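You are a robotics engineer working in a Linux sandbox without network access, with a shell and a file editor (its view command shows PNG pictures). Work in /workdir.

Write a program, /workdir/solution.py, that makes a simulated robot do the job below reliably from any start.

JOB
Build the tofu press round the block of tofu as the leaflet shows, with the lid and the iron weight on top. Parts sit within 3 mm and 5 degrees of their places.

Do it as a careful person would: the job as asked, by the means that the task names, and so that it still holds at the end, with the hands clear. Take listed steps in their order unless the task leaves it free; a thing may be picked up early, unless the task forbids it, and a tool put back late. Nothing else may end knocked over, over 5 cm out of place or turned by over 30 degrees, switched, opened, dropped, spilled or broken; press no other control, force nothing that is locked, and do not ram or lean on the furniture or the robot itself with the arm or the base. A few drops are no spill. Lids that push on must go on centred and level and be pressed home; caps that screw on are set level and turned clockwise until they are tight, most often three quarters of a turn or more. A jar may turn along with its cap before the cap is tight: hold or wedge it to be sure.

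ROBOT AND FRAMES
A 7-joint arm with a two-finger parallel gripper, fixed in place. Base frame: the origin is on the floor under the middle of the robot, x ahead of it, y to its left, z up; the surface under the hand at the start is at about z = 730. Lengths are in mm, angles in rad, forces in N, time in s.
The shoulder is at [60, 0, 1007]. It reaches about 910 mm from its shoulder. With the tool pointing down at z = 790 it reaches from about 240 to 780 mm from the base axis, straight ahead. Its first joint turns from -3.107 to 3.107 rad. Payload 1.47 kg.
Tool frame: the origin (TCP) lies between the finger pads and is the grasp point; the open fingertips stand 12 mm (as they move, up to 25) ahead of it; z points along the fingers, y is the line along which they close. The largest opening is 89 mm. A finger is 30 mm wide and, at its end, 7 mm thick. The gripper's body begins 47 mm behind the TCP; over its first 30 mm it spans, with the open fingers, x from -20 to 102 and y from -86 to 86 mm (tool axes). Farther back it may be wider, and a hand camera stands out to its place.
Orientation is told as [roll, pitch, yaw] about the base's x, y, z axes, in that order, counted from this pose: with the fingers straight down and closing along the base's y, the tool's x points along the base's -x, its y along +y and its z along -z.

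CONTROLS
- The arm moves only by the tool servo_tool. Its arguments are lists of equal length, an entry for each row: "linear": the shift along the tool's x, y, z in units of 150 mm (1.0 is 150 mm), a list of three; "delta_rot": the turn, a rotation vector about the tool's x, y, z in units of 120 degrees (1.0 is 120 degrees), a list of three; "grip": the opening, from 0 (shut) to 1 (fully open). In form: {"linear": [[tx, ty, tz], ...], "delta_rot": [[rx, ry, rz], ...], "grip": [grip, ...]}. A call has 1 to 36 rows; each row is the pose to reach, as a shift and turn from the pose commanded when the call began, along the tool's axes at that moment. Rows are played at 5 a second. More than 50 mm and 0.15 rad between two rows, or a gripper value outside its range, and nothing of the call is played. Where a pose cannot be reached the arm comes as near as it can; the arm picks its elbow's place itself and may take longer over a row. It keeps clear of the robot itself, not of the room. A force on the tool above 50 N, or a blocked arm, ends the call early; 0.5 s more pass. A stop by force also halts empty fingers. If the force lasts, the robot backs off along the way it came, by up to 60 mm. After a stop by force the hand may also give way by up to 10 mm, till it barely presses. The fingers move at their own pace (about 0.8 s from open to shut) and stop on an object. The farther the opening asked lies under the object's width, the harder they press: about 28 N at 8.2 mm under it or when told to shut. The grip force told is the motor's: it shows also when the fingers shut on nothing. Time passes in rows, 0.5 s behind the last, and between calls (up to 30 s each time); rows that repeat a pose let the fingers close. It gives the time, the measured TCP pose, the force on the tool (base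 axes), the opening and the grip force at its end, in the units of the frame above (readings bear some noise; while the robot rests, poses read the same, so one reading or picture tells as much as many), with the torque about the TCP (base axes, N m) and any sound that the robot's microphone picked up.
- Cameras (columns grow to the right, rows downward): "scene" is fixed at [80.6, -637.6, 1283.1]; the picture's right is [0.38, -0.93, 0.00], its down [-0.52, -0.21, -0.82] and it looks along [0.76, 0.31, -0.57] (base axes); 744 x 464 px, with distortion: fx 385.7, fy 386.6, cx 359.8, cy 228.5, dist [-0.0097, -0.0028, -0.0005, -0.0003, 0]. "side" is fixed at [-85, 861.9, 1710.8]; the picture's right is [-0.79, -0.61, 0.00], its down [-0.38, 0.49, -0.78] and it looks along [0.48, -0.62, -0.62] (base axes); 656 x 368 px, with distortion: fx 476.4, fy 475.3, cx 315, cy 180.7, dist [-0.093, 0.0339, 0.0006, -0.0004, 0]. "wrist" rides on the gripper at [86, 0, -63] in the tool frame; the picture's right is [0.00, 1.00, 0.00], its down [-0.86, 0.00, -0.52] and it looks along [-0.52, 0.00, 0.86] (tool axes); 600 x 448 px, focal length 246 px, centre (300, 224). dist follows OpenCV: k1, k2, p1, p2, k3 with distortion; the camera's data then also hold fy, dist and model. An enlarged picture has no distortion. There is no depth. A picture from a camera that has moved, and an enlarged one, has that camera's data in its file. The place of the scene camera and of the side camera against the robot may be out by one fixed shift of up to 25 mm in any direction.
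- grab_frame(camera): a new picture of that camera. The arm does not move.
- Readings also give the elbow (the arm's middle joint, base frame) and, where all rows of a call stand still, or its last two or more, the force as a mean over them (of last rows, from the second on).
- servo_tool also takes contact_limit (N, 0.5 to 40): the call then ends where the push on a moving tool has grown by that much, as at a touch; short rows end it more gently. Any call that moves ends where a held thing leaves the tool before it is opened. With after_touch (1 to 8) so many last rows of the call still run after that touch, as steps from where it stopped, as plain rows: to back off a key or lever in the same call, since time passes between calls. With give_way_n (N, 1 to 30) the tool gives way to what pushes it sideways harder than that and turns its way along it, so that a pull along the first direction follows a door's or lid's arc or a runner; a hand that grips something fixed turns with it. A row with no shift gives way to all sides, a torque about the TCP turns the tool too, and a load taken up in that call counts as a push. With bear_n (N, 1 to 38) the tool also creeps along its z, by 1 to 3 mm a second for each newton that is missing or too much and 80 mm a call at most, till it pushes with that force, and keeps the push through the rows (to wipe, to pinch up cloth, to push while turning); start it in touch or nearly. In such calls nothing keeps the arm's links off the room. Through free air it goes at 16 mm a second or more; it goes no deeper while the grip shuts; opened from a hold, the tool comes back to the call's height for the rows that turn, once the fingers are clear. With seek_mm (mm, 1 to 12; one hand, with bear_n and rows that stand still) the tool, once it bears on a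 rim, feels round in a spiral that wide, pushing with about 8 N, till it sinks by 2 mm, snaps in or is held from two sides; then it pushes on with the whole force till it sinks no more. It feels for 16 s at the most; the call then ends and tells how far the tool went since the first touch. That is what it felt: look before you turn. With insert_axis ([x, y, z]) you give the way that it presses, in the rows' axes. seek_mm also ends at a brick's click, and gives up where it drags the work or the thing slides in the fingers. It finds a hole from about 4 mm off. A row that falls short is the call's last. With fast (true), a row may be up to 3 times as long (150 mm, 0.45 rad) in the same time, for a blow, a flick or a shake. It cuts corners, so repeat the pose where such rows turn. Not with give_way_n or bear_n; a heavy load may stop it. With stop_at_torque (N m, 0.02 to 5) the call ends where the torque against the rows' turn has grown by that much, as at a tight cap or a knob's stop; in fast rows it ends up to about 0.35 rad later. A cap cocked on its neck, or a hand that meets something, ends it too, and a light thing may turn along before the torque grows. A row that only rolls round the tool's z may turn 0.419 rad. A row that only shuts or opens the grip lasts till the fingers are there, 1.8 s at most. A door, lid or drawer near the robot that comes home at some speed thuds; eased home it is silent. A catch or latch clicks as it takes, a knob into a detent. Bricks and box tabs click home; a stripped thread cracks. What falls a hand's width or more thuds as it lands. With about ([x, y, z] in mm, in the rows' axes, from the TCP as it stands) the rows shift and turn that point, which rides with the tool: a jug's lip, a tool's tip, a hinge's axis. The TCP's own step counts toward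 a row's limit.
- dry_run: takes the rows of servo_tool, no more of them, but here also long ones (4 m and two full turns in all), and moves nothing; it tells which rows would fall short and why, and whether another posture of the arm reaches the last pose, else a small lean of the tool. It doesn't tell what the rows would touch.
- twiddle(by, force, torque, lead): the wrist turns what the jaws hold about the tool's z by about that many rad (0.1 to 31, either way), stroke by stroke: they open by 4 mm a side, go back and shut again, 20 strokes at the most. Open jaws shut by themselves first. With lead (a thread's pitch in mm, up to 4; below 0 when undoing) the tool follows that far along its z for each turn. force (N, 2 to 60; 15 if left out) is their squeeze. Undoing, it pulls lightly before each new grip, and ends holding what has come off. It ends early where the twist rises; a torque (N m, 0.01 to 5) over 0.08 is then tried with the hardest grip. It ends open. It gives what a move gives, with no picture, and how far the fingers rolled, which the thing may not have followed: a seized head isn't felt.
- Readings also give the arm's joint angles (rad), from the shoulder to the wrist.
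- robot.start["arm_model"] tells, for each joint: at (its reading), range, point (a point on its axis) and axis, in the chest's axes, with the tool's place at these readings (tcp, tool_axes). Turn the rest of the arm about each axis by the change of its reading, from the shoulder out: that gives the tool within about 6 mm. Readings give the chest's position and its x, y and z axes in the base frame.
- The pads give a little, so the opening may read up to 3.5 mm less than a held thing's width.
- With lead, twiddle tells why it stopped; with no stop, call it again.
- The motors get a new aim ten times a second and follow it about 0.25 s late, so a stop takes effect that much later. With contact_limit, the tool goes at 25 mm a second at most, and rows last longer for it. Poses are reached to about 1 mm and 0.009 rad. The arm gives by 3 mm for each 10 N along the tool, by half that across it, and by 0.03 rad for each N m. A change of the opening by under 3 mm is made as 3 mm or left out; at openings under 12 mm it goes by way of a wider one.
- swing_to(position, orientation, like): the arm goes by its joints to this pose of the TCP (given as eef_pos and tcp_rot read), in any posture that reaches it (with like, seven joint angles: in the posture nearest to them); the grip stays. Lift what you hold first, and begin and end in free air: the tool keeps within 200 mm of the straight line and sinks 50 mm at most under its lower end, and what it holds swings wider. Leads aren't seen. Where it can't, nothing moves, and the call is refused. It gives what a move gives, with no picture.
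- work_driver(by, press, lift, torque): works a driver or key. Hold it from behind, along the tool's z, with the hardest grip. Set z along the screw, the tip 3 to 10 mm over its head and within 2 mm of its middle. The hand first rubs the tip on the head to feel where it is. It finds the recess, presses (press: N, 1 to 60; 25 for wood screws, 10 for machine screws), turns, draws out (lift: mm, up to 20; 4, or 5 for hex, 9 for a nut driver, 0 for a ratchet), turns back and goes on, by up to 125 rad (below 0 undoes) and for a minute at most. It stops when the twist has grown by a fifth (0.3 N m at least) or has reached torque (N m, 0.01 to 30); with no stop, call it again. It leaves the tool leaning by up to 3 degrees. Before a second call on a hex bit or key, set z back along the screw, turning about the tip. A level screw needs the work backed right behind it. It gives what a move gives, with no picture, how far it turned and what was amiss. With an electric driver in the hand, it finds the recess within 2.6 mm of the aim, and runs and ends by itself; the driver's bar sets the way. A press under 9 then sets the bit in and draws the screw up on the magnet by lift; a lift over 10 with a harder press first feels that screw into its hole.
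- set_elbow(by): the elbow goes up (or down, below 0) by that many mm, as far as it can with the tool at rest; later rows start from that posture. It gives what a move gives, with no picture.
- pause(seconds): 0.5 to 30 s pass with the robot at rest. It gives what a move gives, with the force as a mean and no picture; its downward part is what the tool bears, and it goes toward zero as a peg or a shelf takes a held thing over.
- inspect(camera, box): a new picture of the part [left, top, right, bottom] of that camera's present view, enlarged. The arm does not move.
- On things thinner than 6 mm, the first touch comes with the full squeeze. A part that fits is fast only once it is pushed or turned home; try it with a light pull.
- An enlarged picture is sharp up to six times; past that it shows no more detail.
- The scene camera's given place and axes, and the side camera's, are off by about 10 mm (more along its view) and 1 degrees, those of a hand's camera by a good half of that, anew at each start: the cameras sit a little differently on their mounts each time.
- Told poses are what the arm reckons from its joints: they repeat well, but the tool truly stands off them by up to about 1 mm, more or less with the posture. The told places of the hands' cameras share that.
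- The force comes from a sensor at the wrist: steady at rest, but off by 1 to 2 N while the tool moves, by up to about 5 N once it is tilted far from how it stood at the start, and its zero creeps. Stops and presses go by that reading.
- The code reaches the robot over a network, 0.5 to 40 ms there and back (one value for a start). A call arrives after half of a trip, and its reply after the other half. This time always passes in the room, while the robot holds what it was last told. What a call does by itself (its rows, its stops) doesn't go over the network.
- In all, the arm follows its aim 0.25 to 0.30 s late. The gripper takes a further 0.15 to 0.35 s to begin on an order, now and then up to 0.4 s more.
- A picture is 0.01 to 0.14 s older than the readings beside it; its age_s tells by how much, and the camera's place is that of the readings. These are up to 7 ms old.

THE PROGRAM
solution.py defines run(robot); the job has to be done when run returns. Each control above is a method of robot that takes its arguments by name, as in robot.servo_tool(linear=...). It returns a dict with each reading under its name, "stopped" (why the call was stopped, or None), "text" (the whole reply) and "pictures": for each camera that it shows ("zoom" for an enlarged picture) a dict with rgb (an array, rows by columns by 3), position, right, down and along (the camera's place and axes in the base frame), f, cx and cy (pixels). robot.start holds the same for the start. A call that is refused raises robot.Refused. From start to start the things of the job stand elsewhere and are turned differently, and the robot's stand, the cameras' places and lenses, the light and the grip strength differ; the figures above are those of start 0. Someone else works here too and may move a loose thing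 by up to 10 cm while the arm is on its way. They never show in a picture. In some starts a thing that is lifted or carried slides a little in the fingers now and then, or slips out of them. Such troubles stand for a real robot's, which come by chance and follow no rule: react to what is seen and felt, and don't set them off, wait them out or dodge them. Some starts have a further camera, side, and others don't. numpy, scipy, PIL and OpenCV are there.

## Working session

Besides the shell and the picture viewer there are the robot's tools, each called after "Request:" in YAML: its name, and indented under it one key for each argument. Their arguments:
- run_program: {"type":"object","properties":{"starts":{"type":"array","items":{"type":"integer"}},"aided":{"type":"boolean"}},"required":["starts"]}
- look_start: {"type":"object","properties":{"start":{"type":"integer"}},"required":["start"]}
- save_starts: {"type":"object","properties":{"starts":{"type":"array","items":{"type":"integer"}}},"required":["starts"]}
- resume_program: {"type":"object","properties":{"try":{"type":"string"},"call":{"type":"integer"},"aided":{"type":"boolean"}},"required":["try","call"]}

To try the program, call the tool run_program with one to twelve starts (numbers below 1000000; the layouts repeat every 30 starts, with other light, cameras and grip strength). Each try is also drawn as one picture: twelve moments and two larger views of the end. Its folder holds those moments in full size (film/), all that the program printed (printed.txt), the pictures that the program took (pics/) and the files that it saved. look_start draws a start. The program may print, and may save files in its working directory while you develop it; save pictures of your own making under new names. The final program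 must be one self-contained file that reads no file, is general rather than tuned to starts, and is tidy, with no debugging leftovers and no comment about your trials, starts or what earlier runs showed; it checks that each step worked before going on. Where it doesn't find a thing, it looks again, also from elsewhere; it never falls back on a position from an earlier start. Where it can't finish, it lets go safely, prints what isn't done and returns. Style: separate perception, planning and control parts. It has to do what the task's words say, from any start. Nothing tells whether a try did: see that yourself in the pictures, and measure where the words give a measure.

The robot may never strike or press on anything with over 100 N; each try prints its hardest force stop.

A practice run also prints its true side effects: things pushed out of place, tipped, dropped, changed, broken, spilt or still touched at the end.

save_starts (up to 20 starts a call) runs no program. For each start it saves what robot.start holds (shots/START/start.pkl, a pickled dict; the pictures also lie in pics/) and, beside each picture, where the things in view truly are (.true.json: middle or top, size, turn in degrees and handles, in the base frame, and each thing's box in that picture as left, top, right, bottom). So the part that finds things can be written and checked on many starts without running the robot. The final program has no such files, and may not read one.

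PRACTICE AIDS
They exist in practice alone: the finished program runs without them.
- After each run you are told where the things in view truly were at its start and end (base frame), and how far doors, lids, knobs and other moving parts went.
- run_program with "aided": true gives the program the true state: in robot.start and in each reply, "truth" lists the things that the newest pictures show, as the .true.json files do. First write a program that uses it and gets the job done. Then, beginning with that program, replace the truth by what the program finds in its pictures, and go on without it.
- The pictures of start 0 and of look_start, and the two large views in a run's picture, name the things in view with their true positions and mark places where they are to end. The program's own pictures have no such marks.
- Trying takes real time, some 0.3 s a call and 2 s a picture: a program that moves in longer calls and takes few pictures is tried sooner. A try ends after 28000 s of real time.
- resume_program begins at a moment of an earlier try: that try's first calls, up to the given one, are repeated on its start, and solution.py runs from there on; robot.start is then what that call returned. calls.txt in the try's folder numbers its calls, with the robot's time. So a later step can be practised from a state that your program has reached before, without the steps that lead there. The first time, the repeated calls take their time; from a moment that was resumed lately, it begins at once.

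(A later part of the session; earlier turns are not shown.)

```bash
cd /workdir; cat parts/10_*.py parts/20_*.py parts/30_*.py
```

```text
"""Builds the tofu press as its leaflet shows.

Order: tofu on the slab's mark, long boards into the grooves, short boards
across them, lid on the tofu, ring weight over the lid's peg.

Sections: geometry, part models, perception, planning, control, the job.
Lengths are in mm and angles in rad. A pose is a 4 x 4 matrix.
"""
import contextlib
import functools
import itertools

import cv2
import numpy as np
from scipy import ndimage, optimize
from scipy.spatial.transform import Rotation

# =============================================================================
# Geometry
# =============================================================================

X, Y, Z = np.eye(3)
TOOL_DOWN = np.diag([-1.0, 1.0, -1.0])
TABLE_Z = 730.0
deg, inverse = np.radians, np.linalg.inv


def rotation(vector):
    return cv2.Rodrigues(np.asarray(vector, float))[0]


def rotvec(matrix):
    return Rotation.from_matrix(matrix[:3, :3]).as_rotvec()


def rigid(matrix=np.eye(3), place=(0, 0, 0)):
    pose = np.eye(4)
    pose[:3, :3] = matrix
    pose[:3, 3] = place
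    return pose


def shift(x=0.0, y=0.0, z=0.0):
    return rigid(place=(x, y, z))


def turn(axis, angle):
    return rigid(rotation(axis * angle))


def raised(pose, height):
    return shift(z=height) @ pose


def backed(tool, distance):
    return tool @ shift(z=-distance)


def righted(tool, share):
    """The tool turned part of the way toward straight down."""
    return rigid(rotation(share * np.cross(tool[:3, 2], -Z)) @ tool[:3, :3], tool[:3, 3])


def about(point, motion):
    """The motion, made about a point instead of the origin."""
    return shift(*point) @ motion @ shift(*-np.asarray(point, float))


def level(x, y, z, yaw):
    return rigid(rotation(Z * yaw), (x, y, z))


def twist(step):
    return rigid(rotation(step[3:]), step[:3])


def untwist(pose):
    return np.r_[pose[:3, 3], rotvec(pose)]


def carry(pose, points):
    return np.asarray(points, float) @ pose[:3, :3].T + pose[:3, 3]


def unit(vectors):
    vectors = np.asarray(vectors, float)
    return vectors / np.maximum(np.linalg.norm(vectors, axis=-1, keepdims=True), 1e-9)


def dots(a, b):
    return np.sum(a * b, axis=-1)


def wrap(angle):
    return (angle + np.pi) % (2 * np.pi) - np.pi


def yaw_of(pose):
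    return np.arctan2(pose[1, 0], pose[0, 0])


def tilt_of(pose):
    return np.arccos(np.clip(pose[2, 2], -1, 1))


def gap(a, b):
    """Distance and angle between two poses."""
    step = untwist(inverse(a) @ b)
    return np.linalg.norm(step[:3]), np.linalg.norm(step[3:])


def box_distances(points, pose, half):
    """How far each point lies outside a box; below zero inside it."""
    beyond = np.abs((points - pose[:3, 3]) @ pose[:3, :3]) - half
    return np.linalg.norm(np.maximum(beyond, 0), axis=-1) + np.minimum(beyond.max(-1), 0)


def depth_inside(points, boxes):
    return -min(box_distances(points, *box).min() for box in boxes)


# =============================================================================
# Part models: the edges that a camera can see, and the solids that hide them
# =============================================================================

FULL_OPENING = 88.8
THICKNESS = 9.0
GROOVE_Y, GROOVE_DEPTH = 36.5, 8.0
SLOT_X, SLOT_WIDTH, SLOT_DEPTH = 62.5, 9.8, 35.0
SLAB_HEIGHT, TOFU_HEIGHT, LID_THICKNESS, RING_HEIGHT = 26.0, 48.0, 12.0, 30.0
PEG_RADIUS, PEG_HEIGHT, RING_RADIUS = 9.0, 58.0, 27.7
RACK_FLOOR = 8.0
NONE = np.zeros(3)
LEAFLET_UP = np.array([0, np.sin(deg(28)), np.cos(deg(28))])


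class Shape:
    """A rigid part. Its origin is the middle of its top face, x is its long way.

    Each edge sample has a place, a tangent, the normals of the two faces that
    meet there, the direction of its brighter side, a rounding radius, a weight
    for when it is an outline and for when both faces show, and a tone: whether
    the part is brighter (1) or darker (-1) than what lies behind it.
    """

    def __init__(self, name, length, width, height, tone=0):
        self.name = name
        self.size = np.array([length, width, height], float)
        self.thin_way = np.eye(3)[np.argmin(self.size)]
        self.tone = tone
        self.samples = np.zeros((0, 19))
        self.solids = []

    def add(self, points, tangents, first, second, radius, bright, outline, crease):
        count = len(points)
        columns = [np.broadcast_to(c, (count, 3)) for c in (points, tangents, first, second, bright)]
        columns += [np.full((count, 1), c) for c in (radius, outline, crease, self.tone)]
        self.samples = np.vstack([self.samples, np.hstack(columns)])

    def line(self, a, b, first, second, radius=0.0, bright=NONE, outline=1.0, crease=0.0, spacing=4.0):
        a, b = np.array(a, float), np.array(b, float)
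        count = max(2, round(np.linalg.norm(b - a) / spacing))
        points = a + np.outer((np.arange(count) + 0.5) / count, b - a)
        self.add(points, unit(b - a), first, second, radius, bright, outline, crease)

    def mark(self, a, b, bright, weight=1.0, spacing=4.0):
        self.line(a, b, Z, Z, bright=bright, crease=weight, spacing=spacing)

    def rim(self, radius, z, face, outward=1, bright=0, outline=1.0, crease=0.0, spacing=3.0):
        angles = np.linspace(0, 2 * np.pi, round(2 * np.pi * radius / spacing), endpoint=False)
        radial = np.c_[np.cos(angles), np.sin(angles), 0 * angles]
        self.add(radial * radius + Z * z, np.cross(Z, radial), face, radial * outward,
                 0.0, radial * bright, outline, crease)

    def barrel(self, radius, low, high, weight=1.0):
        for sx, sy in itertools.product((-1, 1), repeat=2):
            self.line(Z * low, Z * high, X * sx, Y * sy, radius, outline=weight)

    def solid(self, low, high):
        low, high = np.array(low, float), np.array(high, float)
        self.solids.append((shift(*(low + high) / 2), (high - low) / 2))

    def block(self, radius, crease=0.0, foot=1.0):
        """The twelve edges and the solid of the part's bounding box."""
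        half, middle = self.size / 2, -Z * self.size[2] / 2
        axes = np.eye(3)
        for i, j, k in ((0, 1, 2), (1, 0, 2), (2, 0, 1)):
            for sj, sk in itertools.product((-1, 1), repeat=2):
                centre = middle + axes[j] * sj * (half[j] - radius) + axes[k] * sk * (half[k] - radius)
                run = axes[i] * (half[i] - radius - 1)
                at_foot = k == 2 and sk < 0
                self.line(centre - run, centre + run, axes[j] * sj, axes[k] * sk, radius,
                          outline=foot if at_foot else 1.0, crease=crease)
        self.solid(middle - half, middle + half)
        return self

    def boxes(self, pose, grow=0.0):
        return [(pose @ place, half + grow) for place, half in self.solids]

    def corners(self, pose):
        signs = np.array(list(itertools.product((-1, 1), repeat=3)))
        return np.vstack([carry(place, signs * half) for place, half in self.boxes(pose)])

    def lying(self, attitude, height=0.0):
        """The pose of the part, turned like `attitude`, with its middle over the origin and its lowest corner at a height."""
        pose = rigid(attitude[:3, :3]) @ shift(z=self.size[2] / 2)
        return raised(pose, height - self.corners(pose)[:, 2].min())


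def make_slab():
    slab = Shape("slab", 210, 140, SLAB_HEIGHT).block(radius=2.0, foot=0.3)
    slab.samples[:, 16] *= 0.3
    for s in (-1, 1):
        for inner in (-1, 1):
            slab.mark((-50, s * 26 + 0.9 * inner, 0), (50, s * 26 + 0.9 * inner, 0), -Y * inner)
            slab.mark((s * 53 + 0.9 * inner, -23, 0), (s * 53 + 0.9 * inner, 23, 0), -X * inner, spacing=2.5)
            wall = s * GROOVE_Y + inner * 4.8
            slab.mark((-83, wall, -1.2), (83, wall, -1.2), Y * inner, 0.5)
        for y in (-GROOVE_Y, GROOVE_Y):
            slab.mark((s * 85.3, y - 3.5, -1.2), (s * 85.3, y + 3.5, -1.2), X * s, 0.5, spacing=2.0)
    return slab


def make_board(name, length, height, slot_x, slots_up):
    board = Shape(name, length, THICKNESS, height, tone=1)
    board.slot_x, board.slots_up = slot_x, slots_up
    end, face, bevel = length / 2, THICKNESS / 2, 2.0
    near, far = slot_x - SLOT_WIDTH / 2, slot_x + SLOT_WIDTH / 2
    out, mouth, back = (Z, 0.0, -height) if slots_up else (-Z, -height, 0.0)
    floor, throat = mouth - SLOT_DEPTH * out[2], mouth - bevel * out[2]

    def across(x, z, first, second, crease):
        board.line((x, 1 - face, z), (x, face - 1, z), first, second, crease=crease, spacing=1.0)

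    for s in (-1, 1):
        y = s * face
        for a, b in ((-end, -far - bevel), (bevel - near, near - bevel), (far + bevel, end)):
            board.line((a + 1, y, mouth), (b - 1, y, mouth), out, Y * s, crease=0.6 * slots_up)
        for e in (-1, 1):
            board.line((e * (near + 1), y, floor), (e * (far - 1), y, floor), out, Y * s, crease=0.3)
        board.line((1 - end, y, back), (end - 1, y, back), -out, Y * s, crease=0.6 * (not slots_up))
        across(s * end, 0, Z, X * s, 0.6)
        across(s * end, -height, -Z, X * s, 0.0)
        for e in (-1, 1):
            board.line((e * end, y, -1), (e * end, y, 1 - height), X * e, Y * s, crease=0.3)
        for x, side in ((s * near, s), (s * far, -s)):
            slope = unit(X * side + out)
            across(x - side * bevel, mouth, out, slope, 0.4)
            across(x, throat, slope, X * side, 0.6)
            for e in (-1, 1):
                board.line((x, e * face, throat), (x, e * face, floor + 2 * out[2]), X * side, Y * e, crease=0.3)
    for a, b in ((-end, -far), (-near, near), (far, end)):
        board.solid((a, -face, min(throat, back)), (b, face, max(throat, back)))
        board.solid((a + bevel * (a > -end), -face, -height), (b - bevel * (b < end), face, 0))
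    board.solid((-end, -face, min(floor, back)), (end, face, max(floor, back)))
    x, _, z = board.samples[:, :3].T
    board.slots = Shape(name, *board.size)
    board.slots.samples = board.samples[(np.abs(np.abs(x) - slot_x) < SLOT_WIDTH / 2 + bevel + 0.1) & (z != back)]
    board.slots.solids = board.solids
    return board


def make_tofu(width=56.0):
    return Shape("tofu", 110, width, TOFU_HEIGHT, tone=1).block(radius=3.0, foot=0.7)


def make_lid():
    lid = Shape("lid", 112.4, 60.4, LID_THICKNESS, tone=1).block(radius=2.0, crease=0.0, foot=0.5)
    lid.tone = 0
    lid.barrel(PEG_RADIUS, 3, PEG_HEIGHT - 4, 0.5)
    lid.rim(PEG_RADIUS, PEG_HEIGHT - 2.5, Z, outline=0.5, crease=0.3, spacing=2.0)
    lid.rim(PEG_RADIUS - 2.5, PEG_HEIGHT, Z, outline=0.5, crease=0.3, spacing=2.0)
    lid.solid((-PEG_RADIUS + 1, -PEG_RADIUS + 1, 0), (PEG_RADIUS - 1, PEG_RADIUS - 1, PEG_HEIGHT - 2.5))
    return lid


def make_ring():
    ring = Shape("ring weight", 2 * RING_RADIUS, 2 * RING_RADIUS, RING_HEIGHT, tone=-1)
    ring.rim(RING_RADIUS, -1.2, Z, crease=0.3)
    ring.rim(RING_RADIUS, 1.2 - RING_HEIGHT, -Z, outline=0.4)
    ring.barrel(RING_RADIUS, 2 - RING_HEIGHT, -2, 0.6)
    ring.rim(12.0, 0.0, Z, outward=-1, bright=1, outline=0.3, crease=0.3)
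    ring.solid((-20, -20, -RING_HEIGHT), (20, 20, 0))
    return ring


def make_leaflet():
    """A sheet that leans back; its origin is the middle of its lower edge."""
    leaflet = Shape("leaflet", 420, 193, 0, tone=1)
    leaflet.line((-208, 0, 2), (208, 0, 2), Z, Z, bright=Y, crease=1.0, spacing=8.0)
    for s in (-1, 1):
        foot = np.array([s * 210, 0, 2])
        leaflet.line(foot, foot + 200 * LEAFLET_UP, Z, Z, bright=-X * s, crease=1.0, spacing=8.0)
    return leaflet


def joined(name, size, members):
    """One shape out of several (shape, pose) pairs."""
    whole = Shape(name, *size)
    for shape, pose in members:
        samples = shape.samples.copy()
        samples[:, :15] = (samples[:, :15].reshape(-1, 5, 3) @ pose[:3, :3].T).reshape(-1, 15)
        samples[:, :3] += pose[:3, 3]
        whole.samples = np.vstack([whole.samples, samples])
        whole.solids += shape.boxes(pose)
    return whole


SLAB = make_slab()
TOFU = make_tofu()
LONG = make_board("long board", 170, 78, SLOT_X, slots_up=True)
SHORT = make_board("short board", 122, 70, GROOVE_Y, slots_up=False)
LID = make_lid()
RING = make_ring()
RACK = Shape("rack", 180, 200, 20, tone=1).block(radius=0.5, foot=0.5)
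RACK_PLACES = [(board, shift(0, y, RACK_FLOOR + board.size[2] - RACK.size[2]))
               for board, y in ((LONG, 78), (LONG, 26), (SHORT, -26), (SHORT, -78))]
LEAFLET = make_leaflet()
BOARDS = (LONG, SHORT)


def fingertip(opening):
    """How far the fingertips stand ahead of the TCP: they swing on 55 mm links."""
    return np.sqrt(55.0 ** 2 - (35.5 - (FULL_OPENING - opening) / 2) ** 2) - 30.0


def finger_boxes(tool, opening, grow=0.0):
    """The fingers as boxes, which grow everywhere but at the pads."""
    tip, boxes = fingertip(opening), []
    for s in (-1, 1):
        for near, far, inner, outer in ((0, 14, 0, 7), (14, 42, 0, 14), (42, 90, 4, 34)):
            centre = (0, s * (opening + inner + outer + grow) / 2, tip - (near + far) / 2)
            half = (15 + grow, (outer - inner + grow) / 2, (far - near) / 2 + grow)
            boxes.append((tool @ shift(*centre), np.array(half)))
    return boxes


# =============================================================================
# Perception: fitting part models to the edges in hand camera pictures
# =============================================================================

NOMINAL_MOUNT = rigid(rotation(Z * deg(90)) @ rotation(X * deg(-31.13)), (86.2, 0.0, -62.5))
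FIXED = 1e-5


def told_camera(picture):
    axes = np.array([picture[k] for k in ("right", "down", "along")]).T
    return rigid(Rotation.from_matrix(axes).as_matrix(), picture["position"])


def told_mount(picture, tool):
    """Where the robot takes its hand camera to sit: as built, unless the readings differ by more than their noise."""
    mount = inverse(tool) @ told_camera(picture)
    return mount if np.any(np.greater(gap(mount, NOMINAL_MOUNT), (1.5, 0.008))) else NOMINAL_MOUNT


class View:
    """A picture of the hand camera with the tool pose that it was taken from."""

    def __init__(self, picture, opening, mount=NOMINAL_MOUNT):
        self.tool = told_camera(picture) @ inverse(mount)
        self.opening = opening
        self.f = picture["f"]
        self.centre = np.array([picture["cx"], picture["cy"]]) - 0.5
        self.rgb = np.asarray(picture["rgb"])
        self.size = np.array(self.rgb.shape[1::-1])
        self.blurs = {}
        self.tints = None
        self.load = []

    def covers(self, grow):
        """The boxes of the fingers, and of what they carry in a view of other things."""
        return finger_boxes(self.tool, self.opening, grow) + self.load

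    def blurred(self, sigma):
        if sigma not in self.blurs:
            self.blurs[sigma] = cv2.GaussianBlur(self.rgb.astype(np.float32), (0, 0), sigma)
        return self.blurs[sigma]

    def project(self, mount, points):
        """Pixels and depths of points of the base frame."""
        local = carry(inverse(self.tool @ mount), points)
        depth = np.maximum(local[..., 2], 1e-3)
        return local[..., :2] / depth[..., None] * self.f + self.centre, depth

    def inside(self, pixels, margin=2):
        return np.all((pixels >= margin) & (pixels <= self.size - 1 - margin), axis=-1)

    def colours(self, pixels, sigma):
        grid = np.clip(pixels, -10, 5000).astype(np.float32)
        return cv2.remap(self.blurred(sigma), grid[..., 0], grid[..., 1], cv2.INTER_LINEAR,
                         borderMode=cv2.BORDER_REPLICATE)


def hidden(points, eye, boxes):
    """Which points lie behind one of the boxes, as seen from the eye."""
    result = np.zeros(len(points), bool)
    for pose, half in boxes:
        local = (points - pose[:3, 3]) @ pose[:3, :3]
        ray = (eye - pose[:3, 3]) @ pose[:3, :3] - local
        ray[np.abs(ray) < 1e-9] = 1e-9
        a, b = (-half - local) / ray, (half - local) / ray
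        enter, leave = np.minimum(a, b).max(1), np.maximum(a, b).min(1)
        result |= (enter < leave) & (leave > 0) & (enter < 1)
    return result


class Edges:
    """The samples of a shape that show in a view, and the picture's edges near each."""

    STEPS = 14
    CHOICES = 3

    def __init__(self, view, mount, shape, pose, blockers):
        self.view = view
        eye = (view.tool @ mount)[:3, 3]
        point, tangent, first, second, bright = (shape.samples[:, i:i + 3] for i in range(0, 15, 3))
        radius, as_outline, as_crease, tone = shape.samples[:, 15:].T
        sight = unit(carry(inverse(pose), eye) - point)
        shows_first, shows_second = dots(first, sight) > 0.07, dots(second, sight) > 0.07
        outline = shows_first != shows_second
        weight = outline * as_outline + (shows_first & shows_second) * as_crease
        across = unit(np.cross(tangent, sight))
        across *= np.where(dots(across, first + second) < 0, -1, 1)[:, None]
        point = point + across * radius[:, None]
        bright = bright - across * (tone * (outline & ~bright.any(1)))[:, None]

        world = carry(pose, point)
        pixels, depth = view.project(mount, world)
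        keep = (weight > 0) & (depth > 20) & view.inside(pixels, 4) & (np.abs(dots(tangent, sight)) < 0.97)
        boxes = shape.boxes(pose, -1.3) + view.covers(2.0) + list(blockers)
        keep[keep] = ~hidden(world[keep], eye, boxes)

        self.points, self.weight, self.pixels = point[keep], weight[keep], pixels[keep]
        self.scale = depth[keep] / view.f
        along = unit(view.project(mount, carry(pose, (point + 0.1 * tangent)[keep]))[0] - self.pixels)
        self.along, self.normal = along, along[:, ::-1] * (1, -1)
        lit = view.project(mount, carry(pose, (point + 0.1 * bright)[keep]))[0] - self.pixels
        self.polarity = np.sign(dots(lit, self.normal)) * bright[keep].any(1)

    def __len__(self):
        return len(self.points)

    def search(self, reach):
        """Finds the strongest picture edges within reach (mm) across each sample."""
        span = np.maximum(reach / self.scale, 4.0)
        pace = span / self.STEPS
        sigma = min((0.8, 1.3, 2.0, 3.0), key=lambda s: abs(s - np.median(pace)))
        ticks = np.arange(-self.STEPS - 1, self.STEPS + 2)
        line = self.pixels[:, None] + self.normal[:, None] * (pace[:, None] * ticks)[..., None]
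        side = self.along[:, None] * 2.0 * sigma
        profile = sum(self.view.colours(line + side * k, sigma) for k in (-1, 0, 1)) / 3
        slope = np.gradient(profile, axis=1) * (2.5 * np.hypot(sigma, 0.7) / pace)[:, None, None]
        contrast = np.linalg.norm(slope, axis=2) / (np.linalg.norm(profile, axis=2).mean(1, keepdims=True) + 25)
        wrong_way = slope[..., 0] * self.polarity[:, None] < 0
        contrast = np.where(wrong_way, 0.15 * contrast, contrast)
        before, here, after = contrast[:, :-2], contrast[:, 1:-1], contrast[:, 2:]
        peak = (here > before) & (here >= after) & self.view.inside(line[:, 1:-1])
        nudge = 0.5 * (before - after) / np.minimum(before - 2 * here + after, -1e-9)
        best = np.argsort(-here * peak, axis=1)[:, :self.CHOICES]
        strength = np.take_along_axis(here * peak, best, 1)
        self.offsets = np.take_along_axis(ticks[1:-1] + np.clip(nudge, -1, 1), best, 1) * pace[:, None]
        self.trust = strength ** 2 / (strength ** 2 + 0.06 ** 2) * np.sqrt(strength / (strength[:, :1] + 1e-9))

    def misses(self, mount, pose, tolerance):
        """For each sample, the distance (mm) to its likeliest edge and how well that fits."""
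        moved = dots(self.view.project(mount, carry(pose, self.points))[0] - self.pixels, self.normal)
        miss = (self.offsets - moved[:, None]) * self.scale[:, None]
        spread = np.maximum(tolerance, 0.8 * self.scale)[:, None]
        support = self.trust / (1 + (miss / spread) ** 2) ** 2
        best = np.argmax(support, axis=1)[:, None]
        return np.take_along_axis(miss, best, 1)[:, 0], np.take_along_axis(support, best, 1)[:, 0]

    def jacobian(self, mount, pose):
        """How the samples move across their edges (mm) with the part's and the mount's twist."""
        relative = inverse(self.view.tool @ mount) @ pose
        local = carry(relative, self.points)
        push = np.c_[self.normal, -dots(self.normal, local[:, :2]) / local[:, 2]]
        own = push @ relative[:3, :3]
        return np.c_[own, np.cross(self.points, own), -push, -np.cross(local, push)]


class Fit:
    """A fitted pose.

    Its score is the share of the visible edges that were found, or less if those
    that fix it lengthways or sideways are missing.
    """

    def __init__(self, pose, mount, score, seen):
        self.pose, self.mount, self.score, self.seen = pose, mount, score, seen


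def fit_shape(shape, guess, views, mount, freedom, blockers=(), reaches=(6, 3, 1.5, 1.5),
              mount_freedom=(FIXED,) * 6, anchor=None):
    """Refines a pose, and the camera mount if that is free, until model and pictures agree.

    Freedoms are the standard deviations of the twists about the anchor (or the guess).
    """
    stiffness = 1 / np.r_[freedom, mount_freedom] ** 2
    anchor = guess if anchor is None else anchor
    pose, first_mount, found = guess, mount, []
    for reach in reaches:
        found = [e for e in (Edges(v, mount, shape, pose, blockers) for v in views) if len(e) >= 6]
        if not found:
            return Fit(guess, first_mount, 0.0, 0.0)
        for edges in found:
            edges.search(reach)
        for tolerance in (0.7 * reach, 0.45 * reach, 0.3 * reach):
            strain = np.r_[untwist(inverse(anchor) @ pose), untwist(inverse(first_mount) @ mount)]
            normal, pull = np.diag(stiffness), -stiffness * strain
            for edges in found:
                miss, support = edges.misses(mount, pose, tolerance)
                noise = 0.2 ** 2 + (0.4 * edges.scale) ** 2 + (0.15 * tolerance) ** 2
                jacobian = edges.jacobian(mount, pose)
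                weighted = jacobian.T * (0.25 * edges.weight * support / noise)
                normal += weighted @ jacobian
                pull += weighted @ miss
            step = np.linalg.solve(normal, pull)
            pose, mount = pose @ twist(step[:6]), mount @ twist(step[6:])
    weights = np.vstack([e.weight[:, None] * np.c_[np.ones(len(e)), e.jacobian(mount, pose)[:, :2] ** 2] for e in found])
    shares = np.concatenate([e.misses(mount, pose, 1.2)[1] for e in found]) @ weights / (weights.sum(0) + 1e-9)
    return Fit(pose, mount, min(shares[0], 0.15 + shares[1:].min()), weights[:, 0].sum())


def hand_eye(views, sightings, guess):
    """The mount and the slab's level pose that explain where the slab seemed to be in each view.

    Returns them with the remaining error in mm.
    """
    marks = np.array([(x, y, 0) for x in (-80, 80) for y in (-40, 40)])
    seen = [view.project(NOMINAL_MOUNT, carry(pose, marks))[0] for view, pose in zip(views, sightings)]
    spread = np.array([6, 6, 6, 0.008, 0.008, 0.008, 20, 20, 0.5, 0.1])

    def errors(x):
        mount, points = NOMINAL_MOUNT @ twist(x[:6]), carry(guess @ level(*x[6:]), marks)
        shown = [view.project(mount, points) for view in views]
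        return np.ravel([(p - q) * depth[:, None] / v.f for (p, depth), q, v in zip(shown, seen, views)])

    x = optimize.least_squares(lambda x: np.r_[errors(x) / 0.4, x / spread], np.zeros(10), x_scale="jac").x
    return NOMINAL_MOUNT @ twist(x[:6]), guess @ level(*x[6:]), errors(x).std()
```

```bash
cd /workdir; cat parts/35_*.py parts/40_*.py
```

```text
# =============================================================================
# Perception: colours
# =============================================================================

COARSE = 2


def log_colours(view):
    """A coarse picture of log brightness, redness and blueness."""
    red, green, blue = np.moveaxis(np.log(view.blurred(0.8)[::COARSE, ::COARSE] + 4), 2, 0)
    return np.dstack([green, red - green, blue - green])


def table_mask(view, grey):
    """Where the green table top shows, judged against the slab's grey in a way that holds in warm and in cold light."""
    green = (log_colours(view) - grey) @ (0, 1, 0.5) < -0.14
    return cv2.erode(green.astype(np.float32), np.ones((3, 3)))


def tints(view, grey):
    """The log colours, each taken against the table top near it so that the light drops out; and where glare hides them."""
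    if view.tints is None:
        colours, bare = log_colours(view), table_mask(view, grey)
        small = cv2.resize(np.dstack([colours * bare[..., None], bare]), None, fx=0.25, fy=0.25, interpolation=cv2.INTER_AREA)
        near = cv2.resize(sum(cv2.GaussianBlur(small, (0, 0), s) / s ** 2 for s in (2, 6, 20)), bare.shape[::-1])
        glare = view.blurred(0.8)[::COARSE, ::COARSE, 0] > 244
        view.tints = np.dstack([colours - near[..., :3] / (near[..., 3:] + 1e-12), glare])
    return view.tints


def looks_like_wood(bright, red, blue, glare):
    tinged = (bright > -0.95) & (red > 0.17) & (red < 0.48) & ((red - blue > 0.17) | (bright > 0.7))
    return tinged | ((glare > 0.4) & (bright > 0.1))


def looks_right(shape, tint):
    """Whether a tint can be that of the part."""
    bright, red, blue, glare = tint
    if shape is RING:
        return bright < -0.45
    if shape is TOFU:
        return glare > 0.4 or (0.1 < red < 0.31 and -0.06 < red - blue < 0.35 and bright + 2 * (red - blue) > 0.38)
    return looks_like_wood(*tint)


def values_at(points, view, mount, image, blockers=()):
    """What a coarse picture holds at some points, a row for each; NaN where they do not show."""
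    pixels, depth = view.project(mount, points)
    boxes = view.covers(3.0) + list(blockers)
    free = view.inside(pixels) & (depth > 20) & ~hidden(points, (view.tool @ mount)[:3, 3], boxes)
    column, row = np.round(pixels * free[:, None] / COARSE).astype(int).T
    return np.where(free[:, None], image[row, column].reshape(len(points), -1), np.nan)


def median_at(points, views, mount, images, blockers=()):
    """The median of what some coarse pictures hold at these points, or None if none of them shows."""
    seen = np.vstack([values_at(points, view, mount, image, blockers) for view, image in zip(views, images)])
    seen = seen[~np.isnan(seen[:, 0])]
    return np.median(seen, axis=0) if len(seen) else None

# =============================================================================
# Perception: searching the table for a part
# =============================================================================

WORK_AREA = ((220.0, 1000.0), (-620.0, 660.0))
RIGHT_LIMIT = -330.0


class TableMap:
    """Edge directions of several views, laid onto level planes over the table."""

    CELL, LAYER = 2.5, 8.0
    DIRECTIONS = 24

    def __init__(self, views, mount, area=WORK_AREA):
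        self.views, self.mount = views, mount
        self.xs, self.ys = (np.arange(low, high, self.CELL) for low, high in area)
        self.planes = {}

    def grid(self, z):
        return np.stack(np.meshgrid(self.xs, self.ys, [z], indexing="ij"), -1)[:, :, 0]

    def plane(self, z):
        """For each direction, how clearly the views show an edge that is brighter that way."""
        if z not in self.planes:
            grid = self.grid(z)
            total = np.zeros((self.DIRECTIONS,) + grid.shape[:2], np.float32)
            count = np.full(grid.shape[:2], 0.5, np.float32)
            for view in self.views:
                self.add_view(view, grid, total, count)
            self.planes[z] = (255 * total / count).astype(np.uint8)
        return self.planes[z]

    def add_view(self, view, grid, total, count):
        pixels, depth = view.project(self.mount, grid)
        eye = (view.tool @ self.mount)[:3, 3]
        steep = unit(eye - grid)[..., 2]
        valid = view.inside(pixels, 3) & (depth > 40) & (steep > 0.45)
        coarse = grid[::4, ::4]
        covered = hidden(coarse.reshape(-1, 3), eye, view.covers(3.0))
        valid &= ~np.kron(covered.reshape(coarse.shape[:2]), np.ones((4, 4), bool))[:len(self.xs), :len(self.ys)]
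        if not valid.any():
            return
        sigma = 0.8 if np.median(depth[valid]) / view.f > 0.4 * self.CELL else 2.0
        image = np.log(view.colours(pixels, sigma) + 15)
        dx, dy = (cv2.Sobel(image, cv2.CV_32F, j, 1 - j, scale=0.25) for j in (0, 1))
        power = np.sum(dx ** 2 + dy ** 2, axis=2)
        weight = (valid * steep ** 2).astype(np.float32)
        strength = power / (power + 0.15 ** 2)
        angle = np.arctan2(dy @ np.float32([1, 0.3, 0]), dx @ np.float32([1, 0.3, 0]))
        bins = np.round(angle * self.DIRECTIONS / (2 * np.pi)).astype(int) % self.DIRECTIONS
        layers = np.zeros_like(total)
        np.put_along_axis(layers, bins[None], (strength * valid)[None], 0)
        layers = np.maximum(layers, 0.8 * np.maximum(np.roll(layers, 1, 0), np.roll(layers, -1, 0)))
        for layer, sums in zip(layers, total):
            sums += cv2.GaussianBlur(cv2.dilate(layer, np.ones((2, 2))), (0, 0), 0.8) * weight
        count += weight

    def bare_spots(self, table, grey, count=6):
        """The roomiest places within easy reach, where the green table top shows no edges, as (room, point)."""
        grid = self.grid(table)[::4, ::4]
        votes = np.hstack([values_at(grid.reshape(-1, 3), view, self.mount, table_mask(view, grey)) for view in self.views])
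        green = np.nansum(votes, axis=1) > 0.5 * np.isfinite(votes).sum(1)
        green = ndimage.median_filter(green.reshape(grid.shape[:2]), 3)
        edges = ndimage.maximum_filter(self.plane(table).max(0), 4)[::4, ::4] > 70
        room = ndimage.distance_transform_edt(np.pad(green & ~edges, 1))[1:-1, 1:-1]
        room *= 4 * self.CELL * (np.abs(np.hypot(grid[..., 0], grid[..., 1]) - 510) < 110) * (grid[..., 1] > RIGHT_LIMIT)
        spots = []
        for _ in range(count):
            best = np.unravel_index(np.argmax(room), room.shape)
            spots.append((room[best], grid[best]))
            room = room * (np.linalg.norm(grid - grid[best], axis=2) > 110)
        return spots

    def candidates(self, shape, rest, sweep, count):
        """The best few poses of a shape that lies like `rest`, turned by up to `sweep`.

        The edges of its upper faces are matched, each on the plane nearest to it.
        """
        point = carry(rest, shape.samples[:, :3])
        tangent, first, second, bright = (shape.samples[:, i:i + 3] @ rest[:3, :3].T for i in range(3, 15, 3))
        radius, tone = shape.samples[:, 15], shape.samples[:, 18]
        outward = unit(np.cross(Z, tangent))
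        outward *= np.sign(dots(outward, first + second))[:, None]
        point = point + (outward + Z) * radius[:, None] * 0.8
        polar = bright.any(1) | (tone != 0)
        bright = np.where(bright.any(1)[:, None], bright, -outward * np.where(tone < 0, -1, 1)[:, None])
        z = TABLE_Z + 2 + np.round((point[:, 2] - TABLE_Z - 2) / self.LAYER) * self.LAYER
        usable = (np.maximum(first[:, 2], second[:, 2]) > 0.5) & (np.abs(tangent[:, 2]) < 0.6)
        usable &= np.hypot(bright[:, 0], bright[:, 1]) > 0.5
        usable[usable] = ~hidden(point[usable], rest[:3, 3] + 1000 * Z, shape.boxes(rest, -1.3))
        cells = np.round(np.c_[point[:, :2] / 8, bright[:, :2]])[usable]
        chosen = np.flatnonzero(usable)[np.unique(cells, axis=0, return_index=True)[1]]

        extent = np.hypot(point[chosen, 0], point[chosen, 1]).max()
        pad = int(extent / self.CELL) + 2
        planes = {h: np.pad(self.plane(h), ((0, 0), (pad, pad), (pad, pad))) for h in set(z[chosen])}
        best = np.zeros((len(self.xs), len(self.ys)), np.uint32)
        best_yaw = np.zeros(best.shape)
        for yaw in np.linspace(0, sweep, max(1, int(sweep * extent / 5)), endpoint=False):
            spin = rotation(Z * yaw)
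            steps = np.round(point[chosen] @ spin.T / self.CELL).astype(int) + pad
            facing = (np.arctan2(bright[chosen, 1], bright[chosen, 0]) + yaw) * self.DIRECTIONS / (2 * np.pi)
            score = np.zeros_like(best)
            for (i, j, _), k, n in zip(steps, np.round(facing).astype(int), chosen):
                for flip in (0,) if polar[n] else (0, self.DIRECTIONS // 2):
                    score += planes[z[n]][(k + flip) % self.DIRECTIONS, i:i + len(self.xs), j:j + len(self.ys)]
            best_yaw[score > best] = yaw
            best = np.maximum(best, score)
        peaks = np.argwhere((best == ndimage.maximum_filter(best, 13)) & (best > 0))
        peaks = sorted(map(tuple, peaks), key=lambda p: best[p], reverse=True)[:count]
        return [level(self.xs[i], self.ys[j], 0, best_yaw[i, j]) @ rest for i, j in peaks]


class WoodMap:
    """Where several views show bare wood that no known thing accounts for.

    It proposes poses for a wooden plate that may have fallen in any way.
    """

    TRIES, KEPT, ROUNDS = 3000, 100, 14

    def __init__(self, table_map, grey, known):
        self.table_map, self.views, self.mount = table_map, table_map.views, table_map.mount
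        self.votes = [self.pixel_votes(view, grey, known) for view in self.views]
        self.random = np.random.default_rng(0)

    def pixel_votes(self, view, grey, known):
        """1 for new wood, -1 for no wood, and 0 where the view cannot tell."""
        votes = np.where(looks_like_wood(*tints(view, grey).reshape(-1, 4).T), 1.0, -1.0)
        pixels = np.stack(np.meshgrid(*(np.arange(0, n, COARSE) for n in view.size)), -1)
        camera = view.tool @ self.mount
        rays = np.c_[(pixels.reshape(-1, 2) - view.centre) / view.f, np.ones(len(votes))] @ camera[:3, :3].T
        eye = camera[:3, 3]
        ground = eye + rays * ((TABLE_Z - eye[2]) / np.minimum(rays[:, 2], -0.01))[:, None]
        off_table = np.any([np.abs(ground[:, k] - np.mean(span)) > np.ptp(span) / 2 for k, span in enumerate(WORK_AREA)], 0)
        wood = np.flatnonzero(votes > 0)
        votes[wood[off_table[wood] | hidden(ground[wood], eye, known)]] = 0
        votes[hidden(ground, eye, view.covers(3.0))] = 0
        return np.pad(votes.reshape(pixels.shape[:2]), 1)

    def point_votes(self, points):
        """For each view, its votes on these points, and the solid angle of a unit area there as a vector."""
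        for view, votes in zip(self.views, self.votes):
            cells = np.clip(view.project(self.mount, points)[0] / COARSE + 1.5, 0, np.array(votes.shape[::-1]) - 1)
            column, row = np.moveaxis(cells.astype(int), -1, 0)
            sight = (view.tool @ self.mount)[:3, 3] - points
            yield (np.where(points[..., 2] > TABLE_Z - 4, votes[row, column], -1),
                   sight / np.linalg.norm(sight, axis=-1, keepdims=True) ** 3)

    def seeds(self, count):
        """The middles of the largest clouds of points that look like new wood from all sides."""
        grid = np.stack([self.table_map.grid(TABLE_Z + height)[::2, ::2] for height in range(5, 150, 10)])
        cloud = np.maximum(sum(votes for votes, _ in self.point_votes(grid)) - 1, 0)
        cloud = ndimage.gaussian_filter(cloud, (1.5, 4, 4), mode="constant")
        peaks = np.argwhere((cloud == ndimage.maximum_filter(cloud, (30, 13, 13))) & (cloud > 0.1 * cloud.max() + 0.01))
        return [grid[peak] for peak in sorted(map(tuple, peaks), key=lambda peak: -cloud[peak])[:count]]

    def coverage(self, size, turns, middles):
        """For each pose of a plate, how much new wood its outline covers, less what it covers that is none."""
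        points, normals = [], []
        for axis, side in itertools.product(range(3), (-1, 1)):
            counts = np.where(np.arange(3) == axis, 1, np.ceil(size / 16)).astype(int)
            cells = np.array(list(np.ndindex(*counts)))
            face = ((cells + self.random.random(cells.shape)) / counts - 0.5) * size
            face[:, axis] = side * size[axis] / 2
            points.append(face)
            normals.append(np.tile(np.eye(3)[axis] * side * size.prod() / size[axis] / len(face), (len(face), 1)))
        points, normals = (np.vstack(rows) @ turns.transpose(0, 2, 1) for rows in (points, normals))
        return sum((votes * np.maximum((normals * sight).sum(-1), 0)).sum(1)
                   for votes, sight in self.point_votes(points + middles[:, None]))

    def candidates(self, shape, count=3):
        """Poses found by random search round each seed, in ever smaller steps."""
        for seed in self.seeds(count):
            turns = Rotation.random(self.TRIES, self.random).as_matrix()
            middles = seed + self.random.normal(0, 12, (self.TRIES, 3))
            for scale in 0.8 ** np.arange(self.ROUNDS):
                order = np.argsort(-self.coverage(shape.size, turns, middles))[:self.KEPT]
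                best = rigid(turns[order[0]], middles[order[0]])
                parents = np.resize(order, self.TRIES // 2)
                steps = self.random.normal(0, scale, (len(parents), 6)) * (np.arange(len(parents)) >= self.KEPT)[:, None]
                turns = Rotation.from_rotvec(0.25 * steps[:, :3]).as_matrix() @ turns[parents]
                middles = middles[parents] + 12 * steps[:, 3:]
            for flip in (0, np.pi):
                yield best @ turn(X, flip) @ shift(z=shape.size[2] / 2)
```

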